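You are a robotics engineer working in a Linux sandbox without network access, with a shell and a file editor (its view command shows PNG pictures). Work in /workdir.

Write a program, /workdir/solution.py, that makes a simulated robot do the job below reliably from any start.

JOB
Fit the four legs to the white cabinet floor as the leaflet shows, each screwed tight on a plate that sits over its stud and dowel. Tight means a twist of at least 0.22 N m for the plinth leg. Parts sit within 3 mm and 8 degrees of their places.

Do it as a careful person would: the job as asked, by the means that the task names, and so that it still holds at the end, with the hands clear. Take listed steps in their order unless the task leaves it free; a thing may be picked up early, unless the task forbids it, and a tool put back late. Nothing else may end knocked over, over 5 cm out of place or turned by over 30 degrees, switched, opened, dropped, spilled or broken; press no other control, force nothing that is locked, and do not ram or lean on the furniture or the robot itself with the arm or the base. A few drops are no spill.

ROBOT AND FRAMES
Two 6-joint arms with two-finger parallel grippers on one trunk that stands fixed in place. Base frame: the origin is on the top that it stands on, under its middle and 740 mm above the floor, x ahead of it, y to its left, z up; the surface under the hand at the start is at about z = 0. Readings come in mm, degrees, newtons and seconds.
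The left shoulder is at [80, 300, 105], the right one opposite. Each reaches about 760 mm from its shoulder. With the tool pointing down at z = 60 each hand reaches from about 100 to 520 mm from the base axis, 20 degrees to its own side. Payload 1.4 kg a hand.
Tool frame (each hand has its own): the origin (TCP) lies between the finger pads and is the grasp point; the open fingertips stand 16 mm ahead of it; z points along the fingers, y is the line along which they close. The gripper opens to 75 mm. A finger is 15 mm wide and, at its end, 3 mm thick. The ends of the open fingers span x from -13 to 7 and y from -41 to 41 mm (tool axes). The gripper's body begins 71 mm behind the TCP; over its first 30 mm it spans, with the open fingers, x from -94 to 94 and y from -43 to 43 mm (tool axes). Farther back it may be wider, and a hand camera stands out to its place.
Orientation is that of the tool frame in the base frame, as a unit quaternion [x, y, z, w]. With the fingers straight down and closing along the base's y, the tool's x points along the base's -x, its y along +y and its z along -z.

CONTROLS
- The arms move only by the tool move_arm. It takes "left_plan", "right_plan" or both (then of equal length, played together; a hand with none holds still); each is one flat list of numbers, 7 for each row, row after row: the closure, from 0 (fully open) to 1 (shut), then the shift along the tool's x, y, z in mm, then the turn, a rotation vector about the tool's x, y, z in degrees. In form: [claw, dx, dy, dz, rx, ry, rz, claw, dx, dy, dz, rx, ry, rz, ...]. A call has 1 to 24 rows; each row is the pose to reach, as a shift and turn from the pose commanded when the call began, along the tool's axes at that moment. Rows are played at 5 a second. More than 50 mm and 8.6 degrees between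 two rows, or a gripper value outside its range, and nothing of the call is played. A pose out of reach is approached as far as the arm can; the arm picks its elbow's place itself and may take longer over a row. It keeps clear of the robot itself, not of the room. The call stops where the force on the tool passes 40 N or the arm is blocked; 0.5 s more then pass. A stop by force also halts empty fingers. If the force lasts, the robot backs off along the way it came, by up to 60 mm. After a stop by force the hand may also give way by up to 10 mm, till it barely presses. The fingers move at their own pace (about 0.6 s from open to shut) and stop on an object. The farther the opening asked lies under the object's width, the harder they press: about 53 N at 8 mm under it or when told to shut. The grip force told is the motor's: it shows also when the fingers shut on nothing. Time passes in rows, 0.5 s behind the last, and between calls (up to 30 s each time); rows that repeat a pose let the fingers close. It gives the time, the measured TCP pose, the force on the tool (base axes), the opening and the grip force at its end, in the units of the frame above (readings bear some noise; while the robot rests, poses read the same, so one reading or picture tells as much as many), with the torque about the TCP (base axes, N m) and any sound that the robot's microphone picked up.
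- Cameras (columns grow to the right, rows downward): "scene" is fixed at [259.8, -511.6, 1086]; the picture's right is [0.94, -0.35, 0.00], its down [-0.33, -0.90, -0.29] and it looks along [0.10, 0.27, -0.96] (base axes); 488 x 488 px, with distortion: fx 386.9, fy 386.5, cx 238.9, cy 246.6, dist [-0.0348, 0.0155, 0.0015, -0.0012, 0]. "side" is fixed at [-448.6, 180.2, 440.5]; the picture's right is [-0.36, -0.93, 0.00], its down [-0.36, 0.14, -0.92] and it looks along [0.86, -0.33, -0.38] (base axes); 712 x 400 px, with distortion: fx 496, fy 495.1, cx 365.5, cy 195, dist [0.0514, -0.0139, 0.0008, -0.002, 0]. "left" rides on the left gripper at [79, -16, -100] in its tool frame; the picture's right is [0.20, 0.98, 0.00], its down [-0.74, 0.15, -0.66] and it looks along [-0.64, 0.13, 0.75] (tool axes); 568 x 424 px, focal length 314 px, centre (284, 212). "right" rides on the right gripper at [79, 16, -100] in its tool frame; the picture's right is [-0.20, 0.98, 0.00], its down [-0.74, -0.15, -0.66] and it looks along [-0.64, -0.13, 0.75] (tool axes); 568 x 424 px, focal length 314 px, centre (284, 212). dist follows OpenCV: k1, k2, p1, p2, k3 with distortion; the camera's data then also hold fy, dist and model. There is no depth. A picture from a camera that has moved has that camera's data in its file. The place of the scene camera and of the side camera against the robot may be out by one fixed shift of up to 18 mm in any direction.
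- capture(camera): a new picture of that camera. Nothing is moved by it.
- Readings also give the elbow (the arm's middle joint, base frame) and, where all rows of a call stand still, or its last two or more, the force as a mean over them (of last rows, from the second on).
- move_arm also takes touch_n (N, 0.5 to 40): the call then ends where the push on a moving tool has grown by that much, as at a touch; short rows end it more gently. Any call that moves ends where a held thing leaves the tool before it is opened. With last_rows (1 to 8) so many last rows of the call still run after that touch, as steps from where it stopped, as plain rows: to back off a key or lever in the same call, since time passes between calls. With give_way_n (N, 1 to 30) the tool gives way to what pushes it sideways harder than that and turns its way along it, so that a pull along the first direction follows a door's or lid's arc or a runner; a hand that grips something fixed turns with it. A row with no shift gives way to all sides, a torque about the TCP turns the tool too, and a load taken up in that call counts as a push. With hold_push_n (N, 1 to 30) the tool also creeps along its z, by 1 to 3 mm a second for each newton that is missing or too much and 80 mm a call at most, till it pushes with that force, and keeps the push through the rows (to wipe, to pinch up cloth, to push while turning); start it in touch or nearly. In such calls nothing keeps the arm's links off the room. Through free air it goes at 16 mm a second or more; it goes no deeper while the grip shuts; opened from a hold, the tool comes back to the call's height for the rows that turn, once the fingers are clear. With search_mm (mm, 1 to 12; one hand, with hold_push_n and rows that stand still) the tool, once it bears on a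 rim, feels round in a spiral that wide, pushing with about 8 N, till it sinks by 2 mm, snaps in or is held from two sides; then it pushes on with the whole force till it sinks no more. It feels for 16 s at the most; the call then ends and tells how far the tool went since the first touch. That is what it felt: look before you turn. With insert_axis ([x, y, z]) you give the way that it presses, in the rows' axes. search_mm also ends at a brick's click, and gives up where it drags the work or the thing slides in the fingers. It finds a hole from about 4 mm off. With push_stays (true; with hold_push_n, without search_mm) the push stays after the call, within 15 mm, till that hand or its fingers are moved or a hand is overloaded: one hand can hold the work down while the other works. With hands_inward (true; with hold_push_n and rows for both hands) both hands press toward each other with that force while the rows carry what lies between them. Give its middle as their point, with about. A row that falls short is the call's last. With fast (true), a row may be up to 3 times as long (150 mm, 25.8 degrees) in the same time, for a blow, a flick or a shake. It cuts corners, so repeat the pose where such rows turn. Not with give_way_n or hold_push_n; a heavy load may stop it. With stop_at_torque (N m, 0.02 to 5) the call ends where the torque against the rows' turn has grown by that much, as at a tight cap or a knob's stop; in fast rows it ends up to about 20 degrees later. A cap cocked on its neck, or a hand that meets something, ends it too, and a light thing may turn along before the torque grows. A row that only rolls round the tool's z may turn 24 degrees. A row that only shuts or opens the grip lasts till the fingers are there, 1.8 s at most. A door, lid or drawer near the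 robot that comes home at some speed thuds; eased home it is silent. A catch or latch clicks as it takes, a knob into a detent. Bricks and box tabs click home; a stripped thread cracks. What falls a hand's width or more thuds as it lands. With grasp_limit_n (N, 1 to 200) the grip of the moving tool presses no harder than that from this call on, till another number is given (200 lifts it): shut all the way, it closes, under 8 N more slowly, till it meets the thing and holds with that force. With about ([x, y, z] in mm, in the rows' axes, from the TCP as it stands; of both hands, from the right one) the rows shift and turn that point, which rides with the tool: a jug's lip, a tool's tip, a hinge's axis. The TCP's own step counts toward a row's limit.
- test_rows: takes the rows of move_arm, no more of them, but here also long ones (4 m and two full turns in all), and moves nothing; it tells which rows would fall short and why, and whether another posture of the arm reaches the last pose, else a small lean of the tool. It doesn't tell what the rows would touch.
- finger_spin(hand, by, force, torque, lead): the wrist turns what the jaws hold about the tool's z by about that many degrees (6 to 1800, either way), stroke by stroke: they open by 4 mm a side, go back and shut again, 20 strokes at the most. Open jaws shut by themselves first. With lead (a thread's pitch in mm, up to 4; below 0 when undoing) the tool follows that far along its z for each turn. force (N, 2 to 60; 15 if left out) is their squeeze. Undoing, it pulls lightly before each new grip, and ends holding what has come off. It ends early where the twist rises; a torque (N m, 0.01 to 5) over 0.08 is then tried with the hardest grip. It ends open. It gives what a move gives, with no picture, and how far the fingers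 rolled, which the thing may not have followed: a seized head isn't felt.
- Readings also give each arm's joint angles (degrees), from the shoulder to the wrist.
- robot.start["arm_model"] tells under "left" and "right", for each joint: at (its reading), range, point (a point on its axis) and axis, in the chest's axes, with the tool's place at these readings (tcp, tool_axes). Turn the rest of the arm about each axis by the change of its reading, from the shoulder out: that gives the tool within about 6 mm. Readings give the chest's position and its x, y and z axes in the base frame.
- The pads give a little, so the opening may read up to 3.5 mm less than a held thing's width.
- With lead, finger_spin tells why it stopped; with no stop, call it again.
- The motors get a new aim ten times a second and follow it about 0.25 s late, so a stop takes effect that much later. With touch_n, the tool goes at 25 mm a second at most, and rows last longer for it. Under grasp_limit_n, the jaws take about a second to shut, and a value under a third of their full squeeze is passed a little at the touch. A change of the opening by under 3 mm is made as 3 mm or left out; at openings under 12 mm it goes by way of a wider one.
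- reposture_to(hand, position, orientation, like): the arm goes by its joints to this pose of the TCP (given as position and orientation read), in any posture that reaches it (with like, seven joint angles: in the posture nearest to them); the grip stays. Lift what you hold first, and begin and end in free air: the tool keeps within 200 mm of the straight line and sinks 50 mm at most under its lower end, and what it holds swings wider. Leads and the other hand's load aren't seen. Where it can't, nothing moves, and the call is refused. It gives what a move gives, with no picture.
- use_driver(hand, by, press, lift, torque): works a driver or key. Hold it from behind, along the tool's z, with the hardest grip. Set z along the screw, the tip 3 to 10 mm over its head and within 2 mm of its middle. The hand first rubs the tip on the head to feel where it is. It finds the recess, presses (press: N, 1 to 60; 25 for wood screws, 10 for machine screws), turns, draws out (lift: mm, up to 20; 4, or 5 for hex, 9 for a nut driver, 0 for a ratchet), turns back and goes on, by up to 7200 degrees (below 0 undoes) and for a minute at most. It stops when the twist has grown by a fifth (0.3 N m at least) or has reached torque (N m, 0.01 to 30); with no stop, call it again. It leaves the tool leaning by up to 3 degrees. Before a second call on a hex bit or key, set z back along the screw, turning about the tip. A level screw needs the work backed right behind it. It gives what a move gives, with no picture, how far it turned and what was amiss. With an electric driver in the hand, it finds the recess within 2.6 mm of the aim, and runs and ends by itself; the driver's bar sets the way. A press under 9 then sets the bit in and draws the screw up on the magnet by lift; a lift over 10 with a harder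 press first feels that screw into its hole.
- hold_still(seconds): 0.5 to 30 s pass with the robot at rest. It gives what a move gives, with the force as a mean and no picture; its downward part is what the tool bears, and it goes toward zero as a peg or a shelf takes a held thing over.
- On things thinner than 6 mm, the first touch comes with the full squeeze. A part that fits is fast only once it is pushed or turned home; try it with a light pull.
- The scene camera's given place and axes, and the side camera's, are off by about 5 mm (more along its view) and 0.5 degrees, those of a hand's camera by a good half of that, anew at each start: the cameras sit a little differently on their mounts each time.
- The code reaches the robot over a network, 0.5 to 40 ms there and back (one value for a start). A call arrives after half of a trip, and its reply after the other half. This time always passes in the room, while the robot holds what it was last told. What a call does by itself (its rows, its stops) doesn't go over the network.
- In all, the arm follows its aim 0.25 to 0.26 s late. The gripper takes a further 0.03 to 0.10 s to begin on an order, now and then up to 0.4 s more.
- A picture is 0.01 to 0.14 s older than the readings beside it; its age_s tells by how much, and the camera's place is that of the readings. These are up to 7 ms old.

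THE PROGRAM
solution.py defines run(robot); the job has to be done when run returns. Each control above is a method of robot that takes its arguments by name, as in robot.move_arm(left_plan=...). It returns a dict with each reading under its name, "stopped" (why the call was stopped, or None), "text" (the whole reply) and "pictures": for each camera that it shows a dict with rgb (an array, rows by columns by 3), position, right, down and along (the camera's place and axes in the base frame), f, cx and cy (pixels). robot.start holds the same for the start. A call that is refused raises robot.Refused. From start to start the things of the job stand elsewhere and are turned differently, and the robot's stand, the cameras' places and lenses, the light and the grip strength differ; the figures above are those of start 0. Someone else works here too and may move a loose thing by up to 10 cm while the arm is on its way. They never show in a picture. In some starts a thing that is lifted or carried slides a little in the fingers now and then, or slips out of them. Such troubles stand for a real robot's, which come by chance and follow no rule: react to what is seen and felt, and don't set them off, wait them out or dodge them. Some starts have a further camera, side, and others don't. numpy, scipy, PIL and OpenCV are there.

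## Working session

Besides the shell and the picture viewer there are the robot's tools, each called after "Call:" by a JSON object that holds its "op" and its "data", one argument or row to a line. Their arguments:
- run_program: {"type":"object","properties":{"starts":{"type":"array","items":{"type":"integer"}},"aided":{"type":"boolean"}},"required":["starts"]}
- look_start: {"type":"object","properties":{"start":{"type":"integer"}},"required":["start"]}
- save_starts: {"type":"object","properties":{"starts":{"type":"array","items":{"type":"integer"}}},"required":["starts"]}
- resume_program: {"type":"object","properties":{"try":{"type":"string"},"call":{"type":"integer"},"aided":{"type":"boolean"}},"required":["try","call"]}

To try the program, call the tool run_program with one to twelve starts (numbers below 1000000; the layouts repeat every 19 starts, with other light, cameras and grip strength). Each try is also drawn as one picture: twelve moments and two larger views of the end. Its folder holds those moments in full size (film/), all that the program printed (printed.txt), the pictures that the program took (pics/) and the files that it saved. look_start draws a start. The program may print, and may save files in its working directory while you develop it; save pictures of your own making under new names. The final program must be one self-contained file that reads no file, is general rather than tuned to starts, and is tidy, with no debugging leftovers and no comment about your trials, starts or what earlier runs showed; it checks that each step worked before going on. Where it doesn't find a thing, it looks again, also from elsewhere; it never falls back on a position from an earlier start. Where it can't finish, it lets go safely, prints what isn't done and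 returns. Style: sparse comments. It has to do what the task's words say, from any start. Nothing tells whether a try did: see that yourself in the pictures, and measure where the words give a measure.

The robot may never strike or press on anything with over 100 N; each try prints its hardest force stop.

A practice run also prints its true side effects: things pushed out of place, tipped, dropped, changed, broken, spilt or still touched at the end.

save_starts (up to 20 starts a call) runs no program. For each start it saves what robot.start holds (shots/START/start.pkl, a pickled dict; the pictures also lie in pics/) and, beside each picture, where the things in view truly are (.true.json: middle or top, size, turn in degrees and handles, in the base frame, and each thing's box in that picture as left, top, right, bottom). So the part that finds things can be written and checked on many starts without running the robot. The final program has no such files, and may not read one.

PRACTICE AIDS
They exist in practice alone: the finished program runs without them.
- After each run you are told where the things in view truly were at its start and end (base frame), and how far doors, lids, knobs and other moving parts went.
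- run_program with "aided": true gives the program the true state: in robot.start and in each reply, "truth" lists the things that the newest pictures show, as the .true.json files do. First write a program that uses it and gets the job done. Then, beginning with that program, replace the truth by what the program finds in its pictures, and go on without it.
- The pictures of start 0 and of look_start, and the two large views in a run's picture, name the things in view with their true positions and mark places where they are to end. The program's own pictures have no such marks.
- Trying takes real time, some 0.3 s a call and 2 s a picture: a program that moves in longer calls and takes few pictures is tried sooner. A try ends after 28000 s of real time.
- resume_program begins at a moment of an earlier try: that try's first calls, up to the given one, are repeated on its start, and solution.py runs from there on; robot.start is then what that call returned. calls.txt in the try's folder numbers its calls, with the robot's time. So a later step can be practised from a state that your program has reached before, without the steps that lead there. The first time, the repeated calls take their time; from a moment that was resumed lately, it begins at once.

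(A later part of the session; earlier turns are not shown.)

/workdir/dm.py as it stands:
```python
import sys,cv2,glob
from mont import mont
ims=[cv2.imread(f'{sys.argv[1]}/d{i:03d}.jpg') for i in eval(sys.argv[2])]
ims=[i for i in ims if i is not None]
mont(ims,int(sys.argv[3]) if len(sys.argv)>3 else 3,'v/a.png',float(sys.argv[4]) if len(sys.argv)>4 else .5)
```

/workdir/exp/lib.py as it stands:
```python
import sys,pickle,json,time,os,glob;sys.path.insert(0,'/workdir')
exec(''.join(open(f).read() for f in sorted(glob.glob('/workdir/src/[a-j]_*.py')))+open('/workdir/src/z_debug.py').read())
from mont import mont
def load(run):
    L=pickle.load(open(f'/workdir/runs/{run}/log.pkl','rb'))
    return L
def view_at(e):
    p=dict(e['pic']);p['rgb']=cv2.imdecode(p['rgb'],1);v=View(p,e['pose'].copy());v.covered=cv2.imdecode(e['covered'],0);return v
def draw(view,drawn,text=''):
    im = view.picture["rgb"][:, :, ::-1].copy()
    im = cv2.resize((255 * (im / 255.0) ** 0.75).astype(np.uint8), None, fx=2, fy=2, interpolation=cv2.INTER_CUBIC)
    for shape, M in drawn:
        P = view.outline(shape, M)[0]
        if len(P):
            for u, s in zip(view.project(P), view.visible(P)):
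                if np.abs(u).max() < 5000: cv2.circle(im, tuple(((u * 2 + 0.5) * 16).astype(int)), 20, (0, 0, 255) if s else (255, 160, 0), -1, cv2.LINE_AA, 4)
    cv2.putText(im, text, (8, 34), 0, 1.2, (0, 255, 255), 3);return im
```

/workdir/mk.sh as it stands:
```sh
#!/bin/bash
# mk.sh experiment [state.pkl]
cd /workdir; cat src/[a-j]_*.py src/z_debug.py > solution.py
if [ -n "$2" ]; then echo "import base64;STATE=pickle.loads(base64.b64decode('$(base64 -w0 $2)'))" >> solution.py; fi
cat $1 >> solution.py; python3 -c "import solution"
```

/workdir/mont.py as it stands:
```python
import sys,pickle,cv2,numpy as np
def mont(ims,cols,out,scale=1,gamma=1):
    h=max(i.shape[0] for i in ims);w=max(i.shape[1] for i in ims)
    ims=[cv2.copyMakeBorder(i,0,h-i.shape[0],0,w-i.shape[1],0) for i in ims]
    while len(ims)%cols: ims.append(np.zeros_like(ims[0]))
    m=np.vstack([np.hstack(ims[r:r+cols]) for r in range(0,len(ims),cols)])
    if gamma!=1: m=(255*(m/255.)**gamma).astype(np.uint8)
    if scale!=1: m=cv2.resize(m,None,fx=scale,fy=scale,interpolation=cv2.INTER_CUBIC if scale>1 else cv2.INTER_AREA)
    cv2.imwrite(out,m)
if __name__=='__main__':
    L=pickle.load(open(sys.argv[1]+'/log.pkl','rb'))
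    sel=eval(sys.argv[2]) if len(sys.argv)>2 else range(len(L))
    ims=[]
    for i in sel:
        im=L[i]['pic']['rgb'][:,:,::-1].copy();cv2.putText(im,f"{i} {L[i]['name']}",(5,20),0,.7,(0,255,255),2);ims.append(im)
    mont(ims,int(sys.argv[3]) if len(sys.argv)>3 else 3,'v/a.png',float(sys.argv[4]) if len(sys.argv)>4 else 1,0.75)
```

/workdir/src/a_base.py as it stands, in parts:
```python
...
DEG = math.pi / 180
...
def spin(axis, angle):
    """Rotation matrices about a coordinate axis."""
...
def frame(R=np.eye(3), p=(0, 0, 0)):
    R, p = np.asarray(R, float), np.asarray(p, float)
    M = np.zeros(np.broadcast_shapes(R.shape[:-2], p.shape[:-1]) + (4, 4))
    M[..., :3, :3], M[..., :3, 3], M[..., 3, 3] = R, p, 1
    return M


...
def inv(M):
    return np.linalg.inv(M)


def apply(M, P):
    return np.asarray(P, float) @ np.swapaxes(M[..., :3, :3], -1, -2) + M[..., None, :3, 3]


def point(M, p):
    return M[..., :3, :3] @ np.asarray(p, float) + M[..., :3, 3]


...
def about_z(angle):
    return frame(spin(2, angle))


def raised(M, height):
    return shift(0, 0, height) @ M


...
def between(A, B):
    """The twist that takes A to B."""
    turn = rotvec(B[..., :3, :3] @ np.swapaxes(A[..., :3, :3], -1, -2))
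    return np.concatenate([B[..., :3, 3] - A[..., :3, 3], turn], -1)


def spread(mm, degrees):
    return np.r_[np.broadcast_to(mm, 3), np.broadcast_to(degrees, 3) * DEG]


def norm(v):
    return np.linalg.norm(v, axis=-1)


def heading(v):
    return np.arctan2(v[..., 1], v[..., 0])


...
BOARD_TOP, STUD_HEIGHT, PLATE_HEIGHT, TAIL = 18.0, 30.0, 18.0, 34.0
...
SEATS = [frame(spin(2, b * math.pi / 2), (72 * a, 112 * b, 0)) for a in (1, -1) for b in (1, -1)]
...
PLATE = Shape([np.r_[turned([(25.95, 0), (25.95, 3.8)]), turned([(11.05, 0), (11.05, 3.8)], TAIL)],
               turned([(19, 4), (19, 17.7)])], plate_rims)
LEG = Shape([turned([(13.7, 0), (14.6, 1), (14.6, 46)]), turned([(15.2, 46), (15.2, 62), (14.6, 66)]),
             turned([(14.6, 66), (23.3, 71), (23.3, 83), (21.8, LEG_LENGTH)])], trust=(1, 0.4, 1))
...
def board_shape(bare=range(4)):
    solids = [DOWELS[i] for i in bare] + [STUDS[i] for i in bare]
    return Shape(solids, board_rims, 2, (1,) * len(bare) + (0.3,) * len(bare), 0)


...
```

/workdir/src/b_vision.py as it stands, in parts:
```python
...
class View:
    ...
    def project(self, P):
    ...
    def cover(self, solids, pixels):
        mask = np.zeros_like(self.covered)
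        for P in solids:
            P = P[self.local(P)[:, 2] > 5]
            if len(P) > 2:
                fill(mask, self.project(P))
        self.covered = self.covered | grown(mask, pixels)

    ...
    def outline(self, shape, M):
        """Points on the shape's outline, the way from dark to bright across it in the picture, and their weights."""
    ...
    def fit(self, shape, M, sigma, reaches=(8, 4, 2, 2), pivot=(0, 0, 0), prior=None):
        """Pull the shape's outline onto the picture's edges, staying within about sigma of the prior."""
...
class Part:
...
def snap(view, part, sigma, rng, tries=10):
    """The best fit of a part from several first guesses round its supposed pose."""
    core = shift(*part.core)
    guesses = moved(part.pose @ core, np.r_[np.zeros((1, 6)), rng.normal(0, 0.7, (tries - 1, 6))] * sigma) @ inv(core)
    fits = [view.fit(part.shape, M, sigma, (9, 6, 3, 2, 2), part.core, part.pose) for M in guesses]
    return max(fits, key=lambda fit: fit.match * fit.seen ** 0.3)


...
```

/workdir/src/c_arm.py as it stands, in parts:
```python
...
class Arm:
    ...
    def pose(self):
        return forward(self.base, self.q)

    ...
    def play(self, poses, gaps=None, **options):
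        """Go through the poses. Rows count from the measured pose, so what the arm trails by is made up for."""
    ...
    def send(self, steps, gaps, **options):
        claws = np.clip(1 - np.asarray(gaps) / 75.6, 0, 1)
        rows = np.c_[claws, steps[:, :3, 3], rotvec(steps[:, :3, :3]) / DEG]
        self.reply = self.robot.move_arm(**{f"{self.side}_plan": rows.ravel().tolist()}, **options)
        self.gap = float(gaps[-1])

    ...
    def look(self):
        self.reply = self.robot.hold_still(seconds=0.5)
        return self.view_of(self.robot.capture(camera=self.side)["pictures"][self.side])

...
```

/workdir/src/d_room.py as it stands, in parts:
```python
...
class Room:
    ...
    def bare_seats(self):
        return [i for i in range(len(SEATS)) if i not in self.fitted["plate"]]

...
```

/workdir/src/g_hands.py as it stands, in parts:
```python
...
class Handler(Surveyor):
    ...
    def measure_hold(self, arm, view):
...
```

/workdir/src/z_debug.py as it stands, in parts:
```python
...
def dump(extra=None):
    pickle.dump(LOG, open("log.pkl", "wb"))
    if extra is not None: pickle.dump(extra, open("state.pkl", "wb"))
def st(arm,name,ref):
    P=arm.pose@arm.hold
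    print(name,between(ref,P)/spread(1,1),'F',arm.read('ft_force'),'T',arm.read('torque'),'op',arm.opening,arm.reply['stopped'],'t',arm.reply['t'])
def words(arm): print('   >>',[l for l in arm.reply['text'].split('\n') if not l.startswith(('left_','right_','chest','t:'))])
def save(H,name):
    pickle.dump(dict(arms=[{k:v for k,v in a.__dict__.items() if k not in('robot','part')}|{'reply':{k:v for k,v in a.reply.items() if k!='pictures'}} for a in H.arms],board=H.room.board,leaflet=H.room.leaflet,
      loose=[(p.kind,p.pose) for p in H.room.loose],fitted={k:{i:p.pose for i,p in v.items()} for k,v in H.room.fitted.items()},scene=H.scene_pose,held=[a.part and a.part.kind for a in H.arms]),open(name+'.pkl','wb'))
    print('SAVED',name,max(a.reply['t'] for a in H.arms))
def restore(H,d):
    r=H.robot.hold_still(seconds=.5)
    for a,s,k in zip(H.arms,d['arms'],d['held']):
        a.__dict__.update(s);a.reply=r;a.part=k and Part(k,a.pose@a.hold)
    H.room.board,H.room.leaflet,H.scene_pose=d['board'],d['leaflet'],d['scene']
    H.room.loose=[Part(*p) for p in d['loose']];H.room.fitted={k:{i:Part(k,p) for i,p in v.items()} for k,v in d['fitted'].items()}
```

Call:
{"op": "resume_program", "data": {
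  "try": "009_start9",
  "call": 124
}}

```text
start 9: the program ran to its end; ended at 197 s after 16 calls; force stops 0; side effects: none; picture: runs/010_start9/film.png
truly, at the start (base frame, mm): leg plate middle [286.0, 444.0, 9.0], turned 125.0 degrees; leg plate middle [157.0, 206.0, 9.0], turned 47.0 degrees; leg plate middle [127.0, -110.0, 9.0], turned 24.0 degrees; leg plate middle [250.0, -234.0, 9.0], turned -176.0 degrees; plinth leg middle [260.0, 310.0, 20.0], turned -105.0 degrees; plinth leg middle [555.0, 265.0, 20.0], turned 149.0 degrees; plinth leg middle [332.0, -320.0, 20.0], turned -20.0 degrees; plinth leg middle [533.0, -248.0, 20.0], turned -135.0 degrees; leg stand middle [372.0, 338.0, 13.0], turned -97.0 degrees; leg stand middle [379.0, -372.0, 13.0], turned -68.0 degrees; leaflet middle [551.0, -6.0, 133.0], turned -100.0 degrees; brad box middle [670.0, -530.0, 18.0], turned -73.0 degrees; pine offcut middle [670.0, 610.0, 10.0], turned -121.0 degrees
truly, at the end (base frame, mm): leg plate middle [286.0, 444.0, 9.0], turned 125.0 degrees; leg plate middle [157.0, 206.0, 9.0], turned 47.0 degrees; leg plate middle [377.0, -92.0, 27.0], turned -90.0 degrees; leg plate middle [233.0, -92.0, 27.0], turned -90.0 degrees; plinth leg middle [260.0, 310.0, 20.0], turned -105.0 degrees; plinth leg middle [555.0, 265.0, 20.0], turned 149.0 degrees; plinth leg middle [274.0, -107.0, 49.0], turned 51.0 degrees; plinth leg middle [533.0, -248.0, 20.0], turned -135.0 degrees; leaflet middle [551.0, -6.0, 133.0], turned -100.0 degrees; leg stand middle [379.0, -373.0, 13.0], turned -68.0 degrees; leg stand middle [372.0, 338.0, 13.0], turned -97.0 degrees
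0 hold right 0.96 0.72 [ 0.32  0.14 -0.24] [0.03 0.19 2.04] 47.00
q [49.36  3.94 95.65 72.47  0.13  4.18]
above [ 0.09 -0.1  16.15 -0.04 -0.24 -0.13] F [ 0.3 -1.5 -1.4] T [0.   0.03 0.03] op 47.0 None t 142.1
1 above right
h13 [ 0.41  0.59 13.72  0.26 -0.1  -0.1 ] F [0.7 0.5 0.1] T [-0.01  0.   -0.04] op 47.0 None t 143.9
h11 [ 0.08  0.78 13.64  0.15 -0.16  0.14] F [2.2 0.9 3.3] T [-0.02 -0.06  0.  ] op 47.0 None t 144.6
h9 [ 0.58  0.47 13.43  0.16 -0.15 -0.07] F [0.  0.7 5.8] T [-0.02 -0.07  0.02] op 47.0 None t 145.4
2 hold right 0.96 0.72 [ 0.07  0.   -0.05] [0.11 0.06 0.89] 47.00
down [ 0.49  0.4  13.47  0.14 -0.1  -0.97] F [0.7 0.  4.8] T [-0.1   0.03  0.  ] op 47.0 None t 146.4
SAVED m0 146.4
spin [   1.15    7.57   12.55   10.87   11.36 -120.5 ] F [0.1 0.8 0. ] T [-0.01 -0.02 -0.06] op 0.0 the grip shut on nothing t 195.6
t: 195.6
left_position: [25.4, 498.4, 239.4]
left_orientation: [0.743, -0.623, -0.189, -0.155]
left_ft_force: [0.1, 0.0, -0.2]
left_mean force: [0.01, 0.01, -0.07]
left_torque: [-0.03, 0.01, 0.0]
left_opening: 75.1
left_grasp_force: 0.1
left_joint angles: [-99.6, -24.9, 0.0, 98.3, 78.4, 90.5, 0.3]
left_elbow: [75.0, 210.1, 343.9]
right_position: [227.5, -94.7, 125.0]
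right_orientation: [0.625, 0.779, 0.045, -0.024]
right_ft_force: [0.1, 0.8, 0.0]
right_mean force: [-0.01, 0.29, 0.31]
right_torque: [-0.01, -0.02, -0.06]
right_opening: 0.0
right_grasp_force: 0.1
right_joint angles: [40.0, -11.2, 0.0, 115.9, 70.8, 86.3, 117.7]
right_elbow: [36.0, -320.0, 364.1]
chest position: [0.1, 0.0, 105.0]
chest axes: [[1.0, 0.0, 0.0], [0.0, 1.0, 0.0], [0.0, 0.0, 1.0]]
fingers rolled: 100.0
strokes: 2
stopped: the grip shut on nothing
3 after right 0.22 [0.49 6.8  8.36 2.57 1.87 0.04]
SAVED m1 196.7
```

```bash
cd /workdir && python3 dm.py runs/010_start9 "[0,1,2,3]" 2 0.7; tail -18 runs/010_start9/calls.txt
```

```text
123 137.7 s hold_still
124 137.7 s capture
125 138.7 s hold_still
126 139.7 s hold_still
127 139.8 s capture
128 140.6 s move_arm
129 141.3 s move_arm
130 142.1 s move_arm
131 143.1 s hold_still
132 143.1 s capture
133 143.9 s move_arm
134 144.6 s move_arm
135 145.4 s move_arm
136 146.4 s hold_still
137 146.4 s capture
138 195.6 s finger_spin
139 196.7 s hold_still
140 196.7 s capture
```

View /workdir/v/a.png

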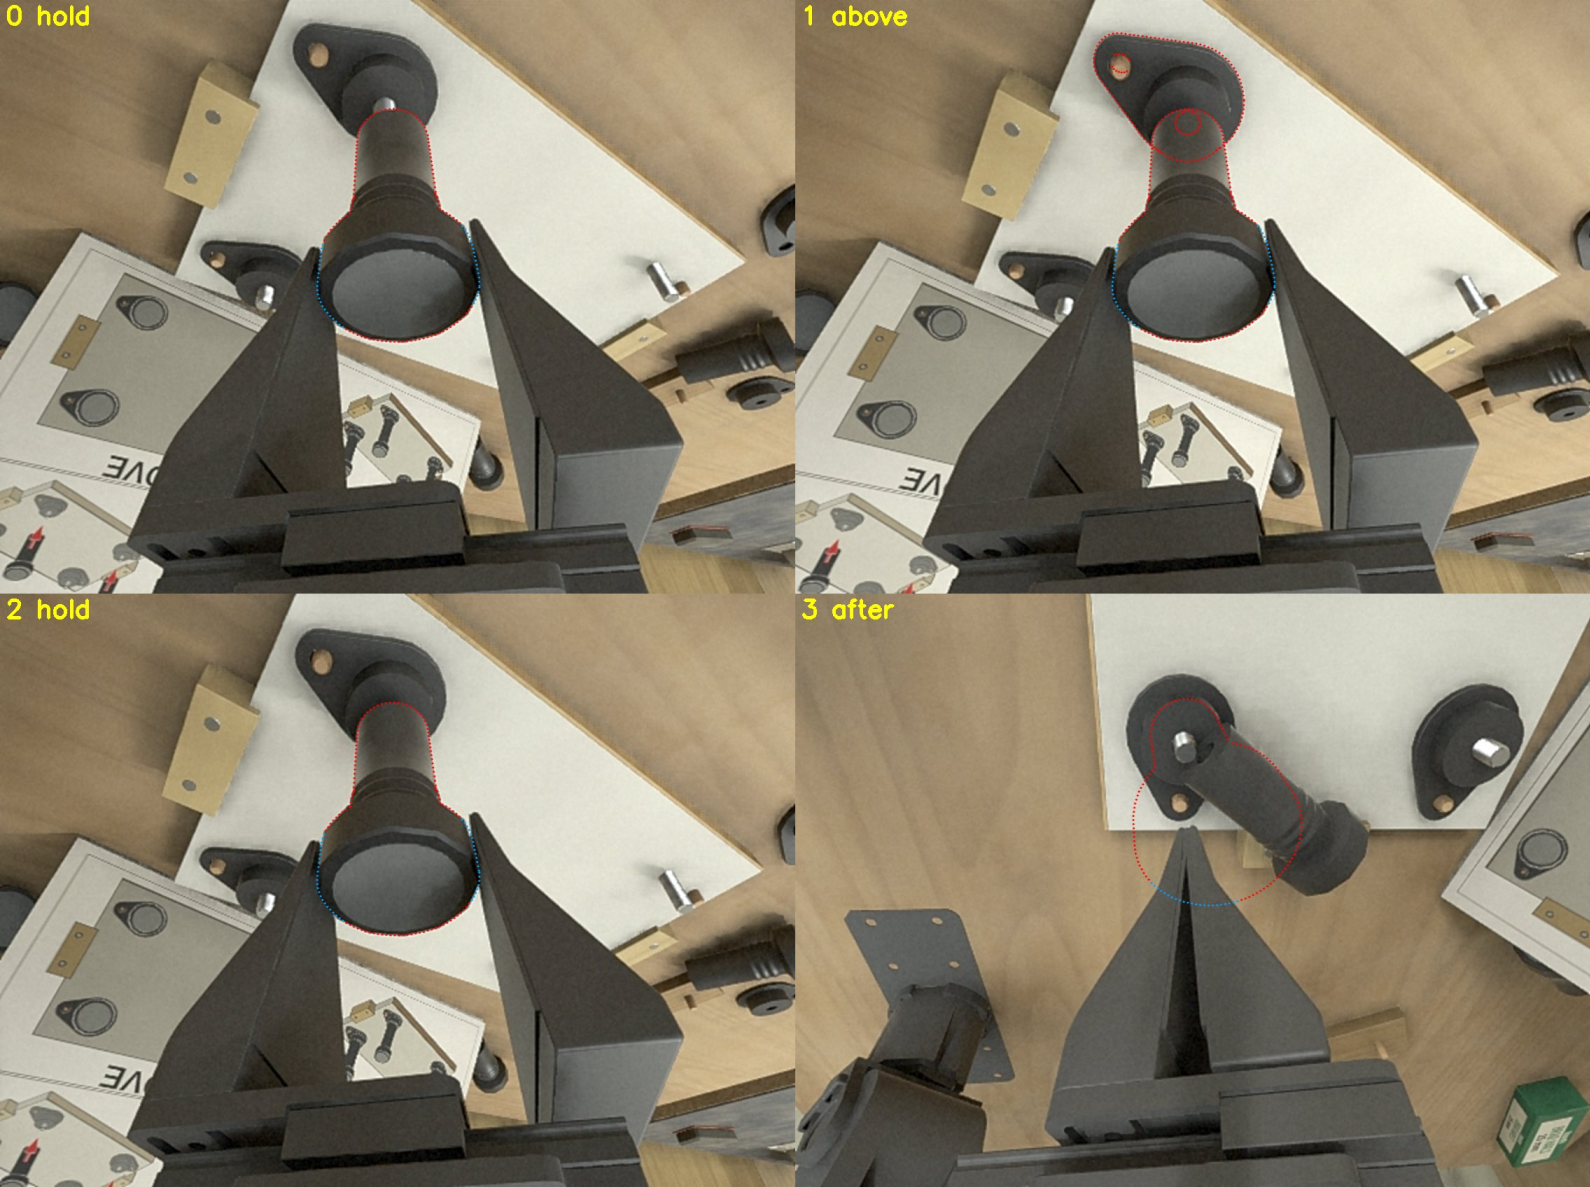

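```bash
cd /workdir && cat > exp/e8.py <<'EOF'

def run(robot):
  H=Handler(robot);room=H.room;restore(H,STATE);a=H.arms[1];part=a.part
  try:
    goal=raised(room.board@SEATS[3],PLATE_HEIGHT)
    now=a.pose@a.hold
    goal=frame(spin(2,heading(now[:3,0])),goal[:3,3])
    v=a.look();v.cover([apply(a.pose@a.hold,P) for P in LEG.solids],3)
    f=snap(v,Part('plate',room.board@SEATS[3]),spread((3,3,1),(.3,.3,2)),H.rng);print('plate',f.match,between(room.board@SEATS[3],f.pose)/spread(1,1))
    f=v.fit(board_shape(room.bare_seats()),room.board,spread(6,1.5),(12,8,4,2,2));print('board',f.match,between(room.board@SEATS[3],f.pose@SEATS[3])/spread(1,1))
    axis=(-a.hold[:3,2]).tolist()
    a.send(np.array([np.eye(4)]*3),[0]*3,hold_push_n=12,search_mm=4,insert_axis=axis);st(a,'search',goal);words(a)
    v=a.look();H.measure_hold(a,v);st(a,'down',goal);save(H,'m1')
    for k in range(4):
        P=a.pose@a.hold
        Ms=[P@about_z(-t*DEG)@inv(a.hold) for t in (5,10,15,20,25)]
        a.play(Ms,hold_push_n=6,insert_axis=axis);st(a,'turn',goal);words(a)
    v=a.look();H.measure_hold(a,v);st(a,'down',goal);save(H,'m2')
  finally: dump()
EOF
./mk.sh exp/e8.py runs/010_start9/m0.pkl
```

```text
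(no output)
```

Call:
{"op": "resume_program", "data": {
  "try": "010_start9",
  "call": 137
}}

```text
start 9: the program ran to its end; ended at 174 s after 12 calls; force stops 0; side effects: plinth leg is still touched; picture: runs/011_start9/film.png
truly, at the start (base frame, mm): leg plate middle [286.0, 444.0, 9.0], turned 125.0 degrees; leg plate middle [157.0, 206.0, 9.0], turned 47.0 degrees; leg plate middle [127.0, -110.0, 9.0], turned 24.0 degrees; leg plate middle [250.0, -234.0, 9.0], turned -176.0 degrees; plinth leg middle [260.0, 310.0, 20.0], turned -105.0 degrees; plinth leg middle [555.0, 265.0, 20.0], turned 149.0 degrees; plinth leg middle [332.0, -320.0, 20.0], turned -20.0 degrees; plinth leg middle [533.0, -248.0, 20.0], turned -135.0 degrees; leg stand middle [372.0, 338.0, 13.0], turned -97.0 degrees; leg stand middle [379.0, -372.0, 13.0], turned -68.0 degrees; leaflet middle [551.0, -6.0, 133.0], turned -100.0 degrees; brad box middle [670.0, -530.0, 18.0], turned -73.0 degrees; pine offcut middle [670.0, 610.0, 10.0], turned -121.0 degrees
truly, at the end (base frame, mm): leg plate middle [286.0, 444.0, 9.0], turned 125.0 degrees; leg plate middle [157.0, 206.0, 9.0], turned 47.0 degrees; leg plate middle [377.0, -92.0, 27.0], turned -90.0 degrees; leg plate middle [233.0, -92.0, 27.0], turned -90.0 degrees; plinth leg middle [260.0, 310.0, 20.0], turned -105.0 degrees; plinth leg middle [555.0, 265.0, 20.0], turned 149.0 degrees; plinth leg middle [235.0, -83.0, 91.0], turned 59.0 degrees; plinth leg middle [533.0, -248.0, 20.0], turned -135.0 degrees; leaflet middle [551.0, -6.0, 133.0], turned -100.0 degrees; leg stand middle [379.0, -373.0, 13.0], turned -68.0 degrees; leg stand middle [372.0, 338.0, 13.0], turned -97.0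 degrees
plate 0.9269868101655823 [ 1.   -0.35 -0.77  0.    0.01 -0.12]
board 0.927442949093037 [ 0.63 -0.24 -0.29  0.07  0.04 -0.16]
search [ 1.27  2.1  12.97  0.68 -0.74 -0.18] F [-0.6 -2.  12.1] T [-0.14 -0.04  0.07] op 47.0 None t 165.5
   >> ["right joints allow a turn about the tool's z of: [120.0, -130.0]", 'the right tool went since the first touch: [-0.2, 0.3, 0.0]']
0 hold right 0.95 0.71 [ 0.24 -0.03 -0.04] [0.13 0.39 0.93] 47.00
down [ 1.01  1.7  12.97  0.42 -0.46 -1.12] F [-1.4 -1.9 11.7] T [-0.15 -0.02  0.02] op 47.0 None t 166.5
SAVED m1 166.5
turn [  2.41   1.18  13.2    0.29  -0.49 -24.91] F [ 0.3 -0.8  8.5] T [-0.02 -0.01  0.11] op 47.0 None t 168.2
   >> ["right joints allow a turn about the tool's z of: [90.0, -160.0]"]
turn [  2.43   0.74  13.11   0.3   -0.65 -50.1 ] F [1.  0.5 9. ] T [-0.08 -0.07  0.07] op 47.0 None t 169.7
   >> ["right joints allow a turn about the tool's z of: [60.0, -180.0]"]
turn [  2.28   1.09  13.02   0.27  -0.44 -74.82] F [-0.5 -1.  10.5] T [-0.14 -0.1   0.08] op 47.0 None t 171.2
   >> ["right joints allow a turn about the tool's z of: [40.0, -210.0]"]
turn [   1.73    1.84   13.21    0.59   -0.04 -100.22] F [-1.9 -3.8  6.8] T [-0.13 -0.13  0.1 ] op 47.0 None t 172.8
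   >> ["right joints allow a turn about the tool's z of: [10.0, -230.0]"]
1 hold right 0.95 0.72 [ 0.17 -0.02 -0.22] [0.13 0.05 0.25] 47.00
down [   1.82    1.66   13.4     0.49    0.02 -100.49] F [-0.1 -1.7  9.2] T [-0.24 -0.07  0.05] op 47.0 None t 173.8
SAVED m2 173.8
```

```bash
cd /workdir && ls shots/0 shots/0/pics; python3 - <<'EOF'
import json,glob,numpy as np,cv2
from mont import mont
out=[]
for f in glob.glob('shots/*/pics/*.true.json'):
    if 'scene' in f or 'side' in f: continue
    T=json.load(open(f))
    T=T if isinstance(T,list) else T.get('things',T)
    for t in T:
        if 'plinth' in t.get('name',''):
            b=t['box'];out.append(((b[2]-b[0])*(b[3]-b[1]),f,b))
out.sort(reverse=True)
ims=[]
for s,f,b in out[:40]:
    im=cv2.imread(f.replace('.true.json','.png'))
    cx,cy=int((b[0]+b[2])/2),int((b[1]+b[3])/2)
    im=cv2.copyMakeBorder(im,80,80,80,80,0)[cy:cy+160,cx:cx+160]
    ims.append(cv2.resize((255*(im/255.)**.55).astype(np.uint8),None,fx=1.4,fy=1.4,interpolation=cv2.INTER_CUBIC))
mont(ims,8,'v/a.png',1)
EOF
```

```text
shots/0:
pics
start.pkl

shots/0/pics:
000_left.json
000_left.png
000_left.true.json
000_right.json
000_right.png
000_right.true.json
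000_scene.json
000_scene.png
000_scene.true.json
000_side.json
000_side.png
000_side.true.jsonTraceback (most recent call last):
  File "<stdin>", line 10, in <module>
KeyError: 'box'
```

View /workdir/v/a.png

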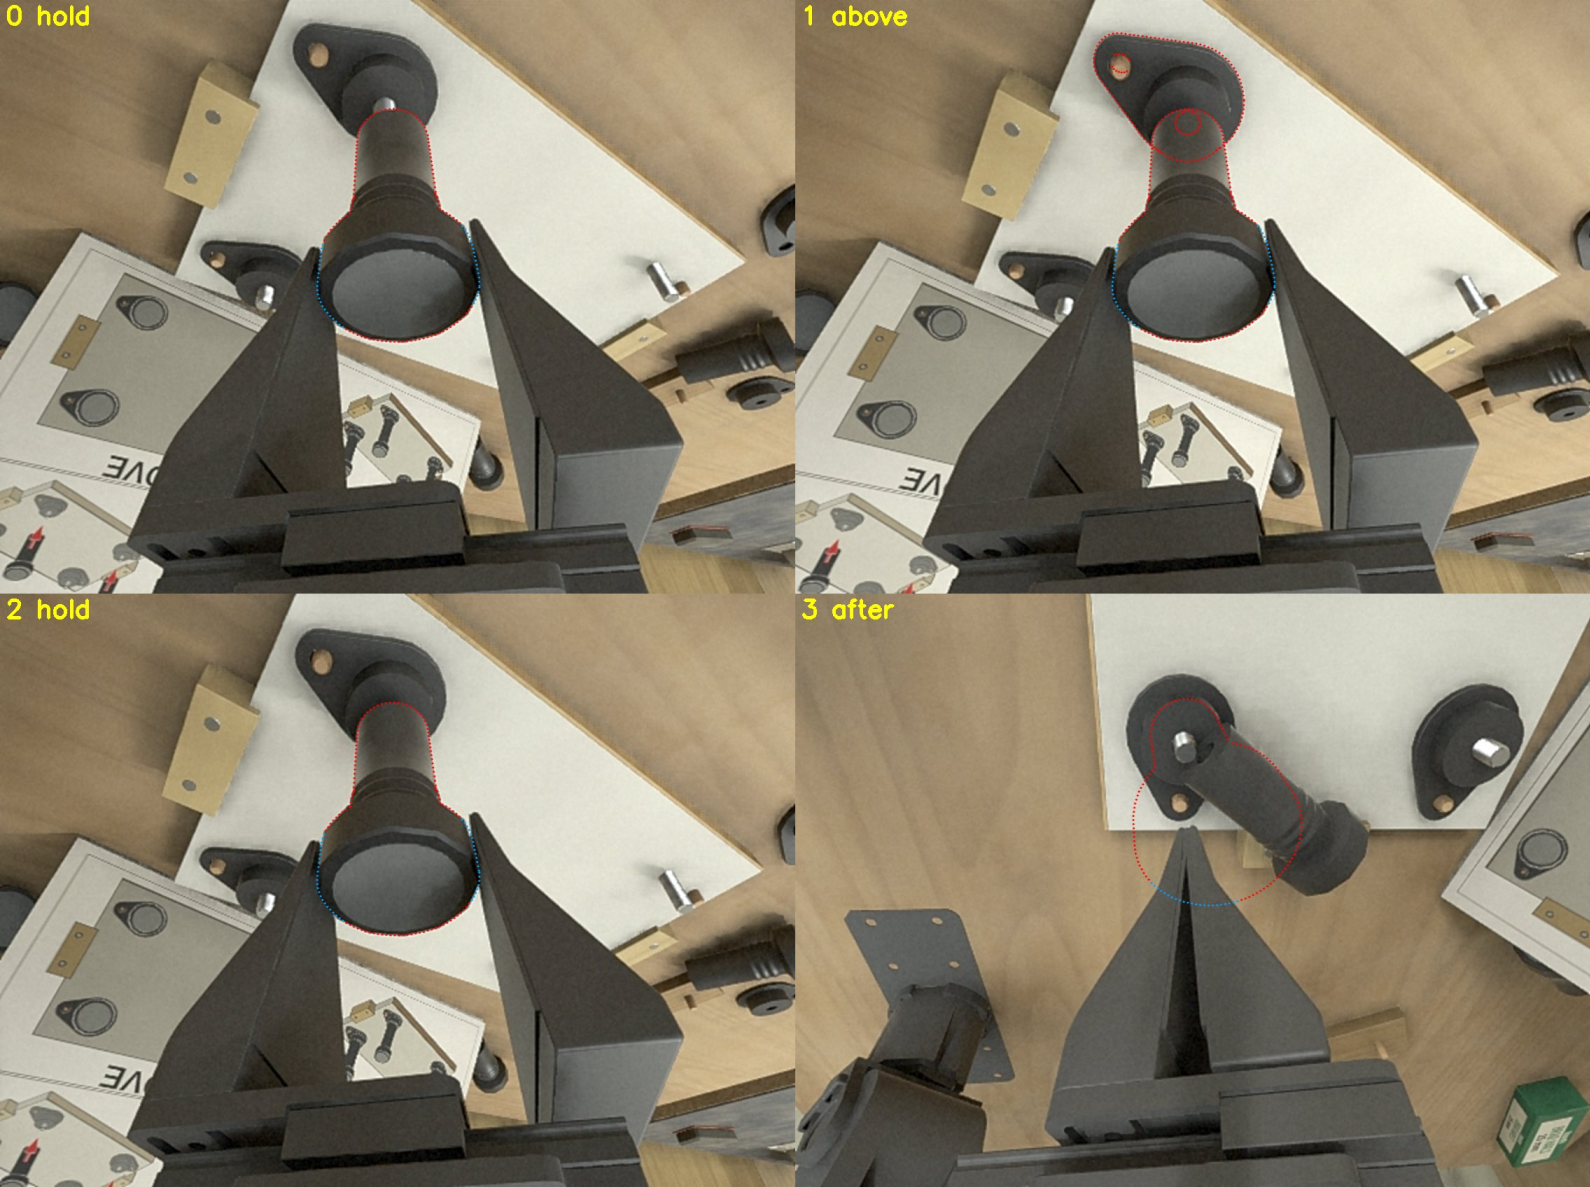

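```bash
cd /workdir && head -c 900 shots/0/pics/000_left.true.json; python3 dm.py runs/011_start9 "[0,1]" 2 0.8
```

```text
{"time_s": 0.0, "things": [{"name": "leg plate", "centre": [206.0, 179.0, 9.0], "size": [71.0, 52.0, 18.0], "yaw": 41.0, "tilt": 0, "foot_top_z": [0.0, 18.0]}, {"name": "leg plate", "centre": [-4.0, -117.0, 9.0], "size": [71.0, 52.0, 18.0], "yaw": -120.0, "tilt": 0, "foot_top_z": [0.0, 18.0]}, {"name": "leg plate", "centre": [673.0, -525.0, 9.0], "size": [71.0, 52.0, 18.0], "yaw": -35.0, "tilt": 0, "foot_top_z": [0.0, 18.0]}, {"name": "leg plate", "centre": [532.0, -332.0, 9.0], "size": [71.0, 52.0, 18.0], "yaw": -137.0, "tilt": 0, "foot_top_z": [0.0, 18.0]}, {"name": "plinth leg", "centre": [97.0, 93.0, 20.0], "size": [48.0, 48.0, 85.0], "yaw": 78.0, "tilt": 82, "foot_top_z": [-17.0, 57.0]}, {"name": "plinth leg", "centre": [329.0, 122.0, 20.0], "size": [48.0, 48.0, 85.0], "yaw": -103.0, "tilt": 82, "foot_top_z": [-17.0, 57.0]}, {"name": "plinth leg", "centre": [486.0, -448.0, 20.0], "s
```

View /workdir/v/a.png

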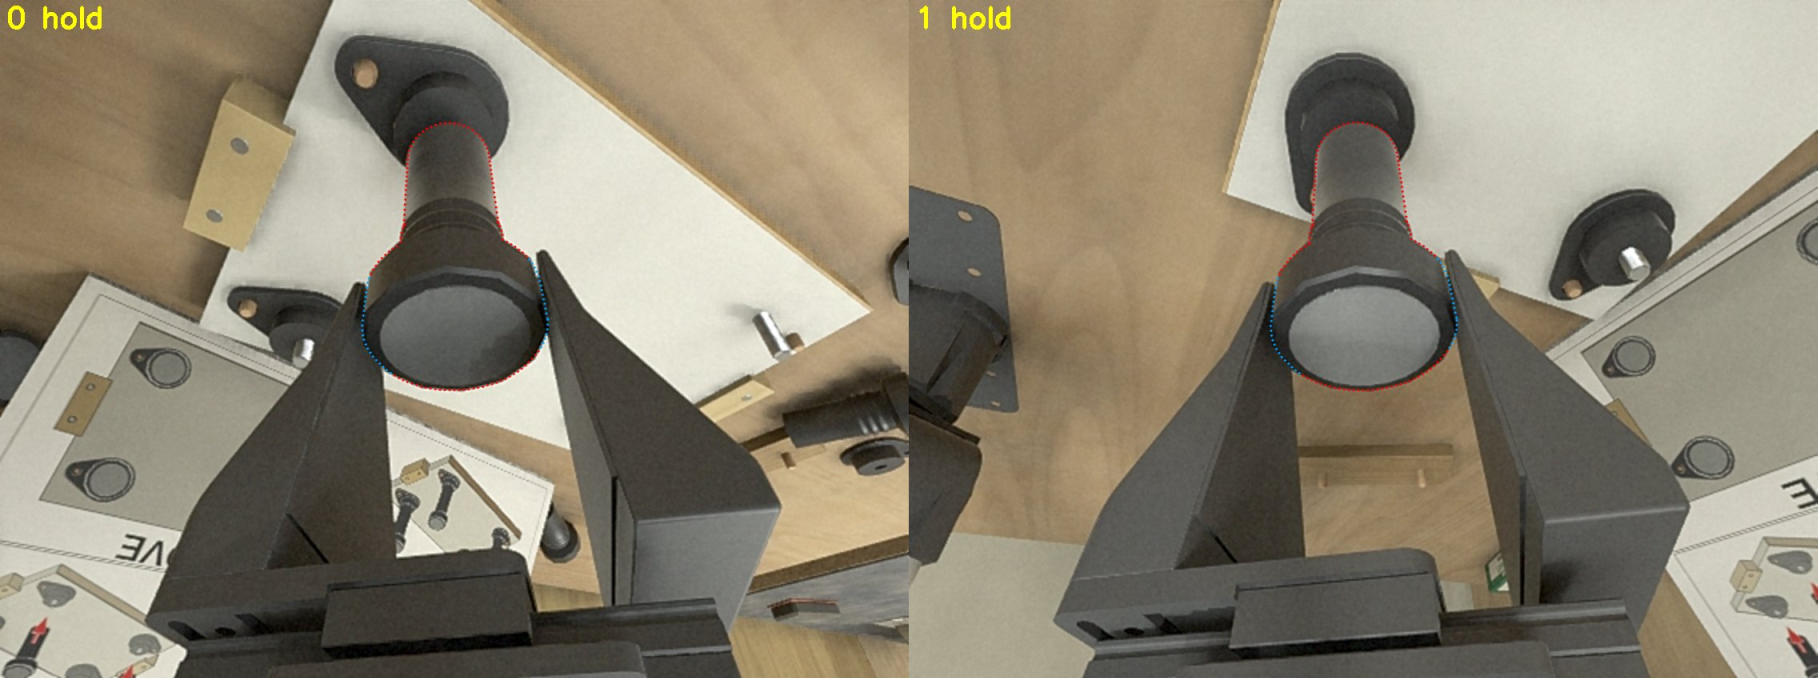

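```bash
cd /workdir && python3 - <<'EOF'
import json,glob,numpy as np,cv2
from mont import mont
out=[]
for f in glob.glob('shots/*/pics/*.true.json'):
    if 'scene' in f or 'side' in f: continue
    T=json.load(open(f))['things']
    for t in T:
        ks=[k for k in t if 'box' in k]
        if 'plinth' in t.get('name','') and ks:
            b=t[ks[0]];out.append(((b[2]-b[0])*(b[3]-b[1]),f,b))
out.sort(reverse=True);print(len(out))
ims=[]
for s,f,b in out[:40]:
    im=cv2.imread(f.replace('.true.json','.png'))
    cx,cy=int((b[0]+b[2])/2),int((b[1]+b[3])/2)
    im=cv2.copyMakeBorder(im,80,80,80,80,0)[cy:cy+160,cx:cx+160]
    ims.append(cv2.resize((255*(im/255.)**.55).astype(np.uint8),None,fx=1.4,fy=1.4,interpolation=cv2.INTER_CUBIC))
mont(ims,8,'v/a.png',1)
EOF
```

```text
43
```

View /workdir/v/a.png

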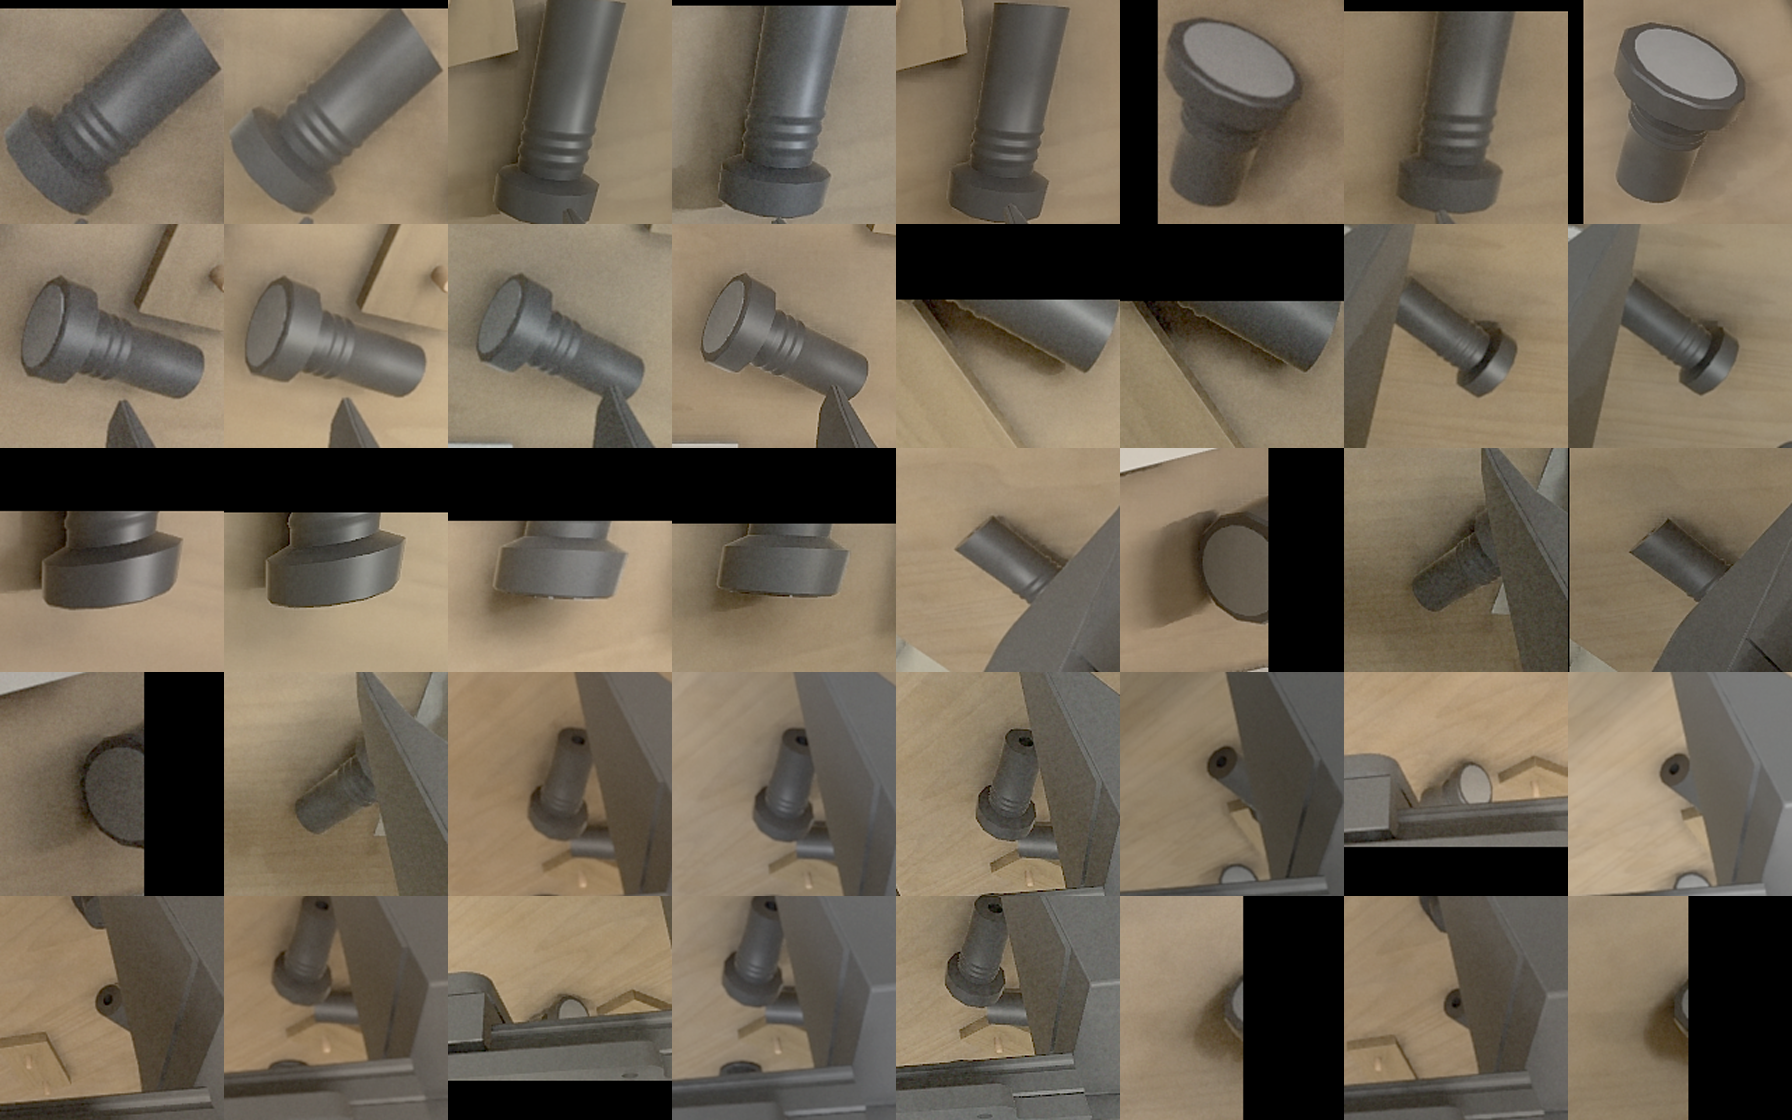

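```bash
cd /workdir && cat > exp/t_rel.py <<'EOF'
from lib import *
rng=np.random.default_rng(0)
S=pickle.load(open('/workdir/runs/010_start9/m0.pkl','rb'));B=S['board'];seat=B@SEATS[3]
ims=[]
for run,ids in (('010_start9',[0,1,2]),('011_start9',[0,1])):
    L=load(run)
    for i in ids:
        e=L[i];v=view_at(e);M=e['drawn'][0]
        f=v.fit(LEG,M,spread(3,5),(3,2,2,2),(0,0,42))
        v.cover([apply(f.pose,P) for P in LEG.solids],2)
        g=v.fit(PLATE,seat,spread((3,3,1),(.3,.3,2)),(6,3,2,2),(0,0,9))
        b=v.fit(board_shape([0,2]),B,spread(6,1.5),(8,4,2,2))
        tip=f.pose[:3,3];d=tip-v.pose[:3,3];d/=norm(d)
        print(run,i,'tip-plate',tip-g.pose[:3,3],'tip-boardseat',tip-(b.pose@SEATS[3])[:3,3],'ray',d,'tilt',f.pose[:2,2]/DEG,round(f.match,2),round(g.match,2))
        top=point(g.pose,(0,0,30));r=(top-tip);print('    across ray',r-d*(r@d))
        im=v.picture['rgb'][:,:,::-1];c=v.project(tip[None])[0].astype(int)
        x0,y0=c[0]-70,max(c[1]-80,0)
        im=cv2.resize((255*(im[y0:y0+240,x0:x0+140]/255.)**.55).astype(np.uint8),None,fx=4,fy=4,interpolation=cv2.INTER_CUBIC)
        for sh,P in ((LEG,f.pose),(PLATE,g.pose)):
            for u in v.project(v.outline(sh,P)[0])[::2]:
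                cv2.circle(im,tuple((((u-(x0,y0))*4+1.5)*16).astype(int)),16,(0,0,255),-1,cv2.LINE_AA,4)
        ims.append(im)
mont([ims[0],ims[2],ims[4]],3,'/workdir/v/a.png',1)
EOF
cd exp && python3 t_rel.py
```

```text
010_start9 0 tip-plate [-1.35  2.87 45.82] tip-boardseat [-0.96  2.72 45.11] ray [ 0.39  0.29 -0.87] tilt [ 0.54 -0.37] 0.96 0.92
    across ray [-3.97 -6.79 -4.05]
010_start9 1 tip-plate [-0.54 -0.49 34.64] tip-boardseat [-0.12 -0.61 33.94] ray [ 0.41  0.28 -0.87] tilt [-0.17  0.06] 0.96 0.93
    across ray [-1.24 -0.76 -0.82]
010_start9 2 tip-plate [-0.54  0.75 32.11] tip-boardseat [-0.15  0.63 31.54] ray [ 0.4   0.29 -0.87] tilt [-0.08 -0.17] 0.94 0.92
    across ray [-0.2  -1.28 -0.52]
011_start9 0 tip-plate [-0.01  1.47 31.97] tip-boardseat [ 0.3   1.32 31.73] ray [ 0.41  0.29 -0.86] tilt [-0.47 -0.42] 0.95 0.93
    across ray [-0.51 -1.84 -0.87]
011_start9 1 tip-plate [ 1.18  2.   32.09] tip-boardseat [ 1.21  1.05 31.88] ray [ 0.22 -0.44 -0.87] tilt [-0.31 -0.31] 0.95 1.0
    across ray [-1.72 -0.93  0.03]
```

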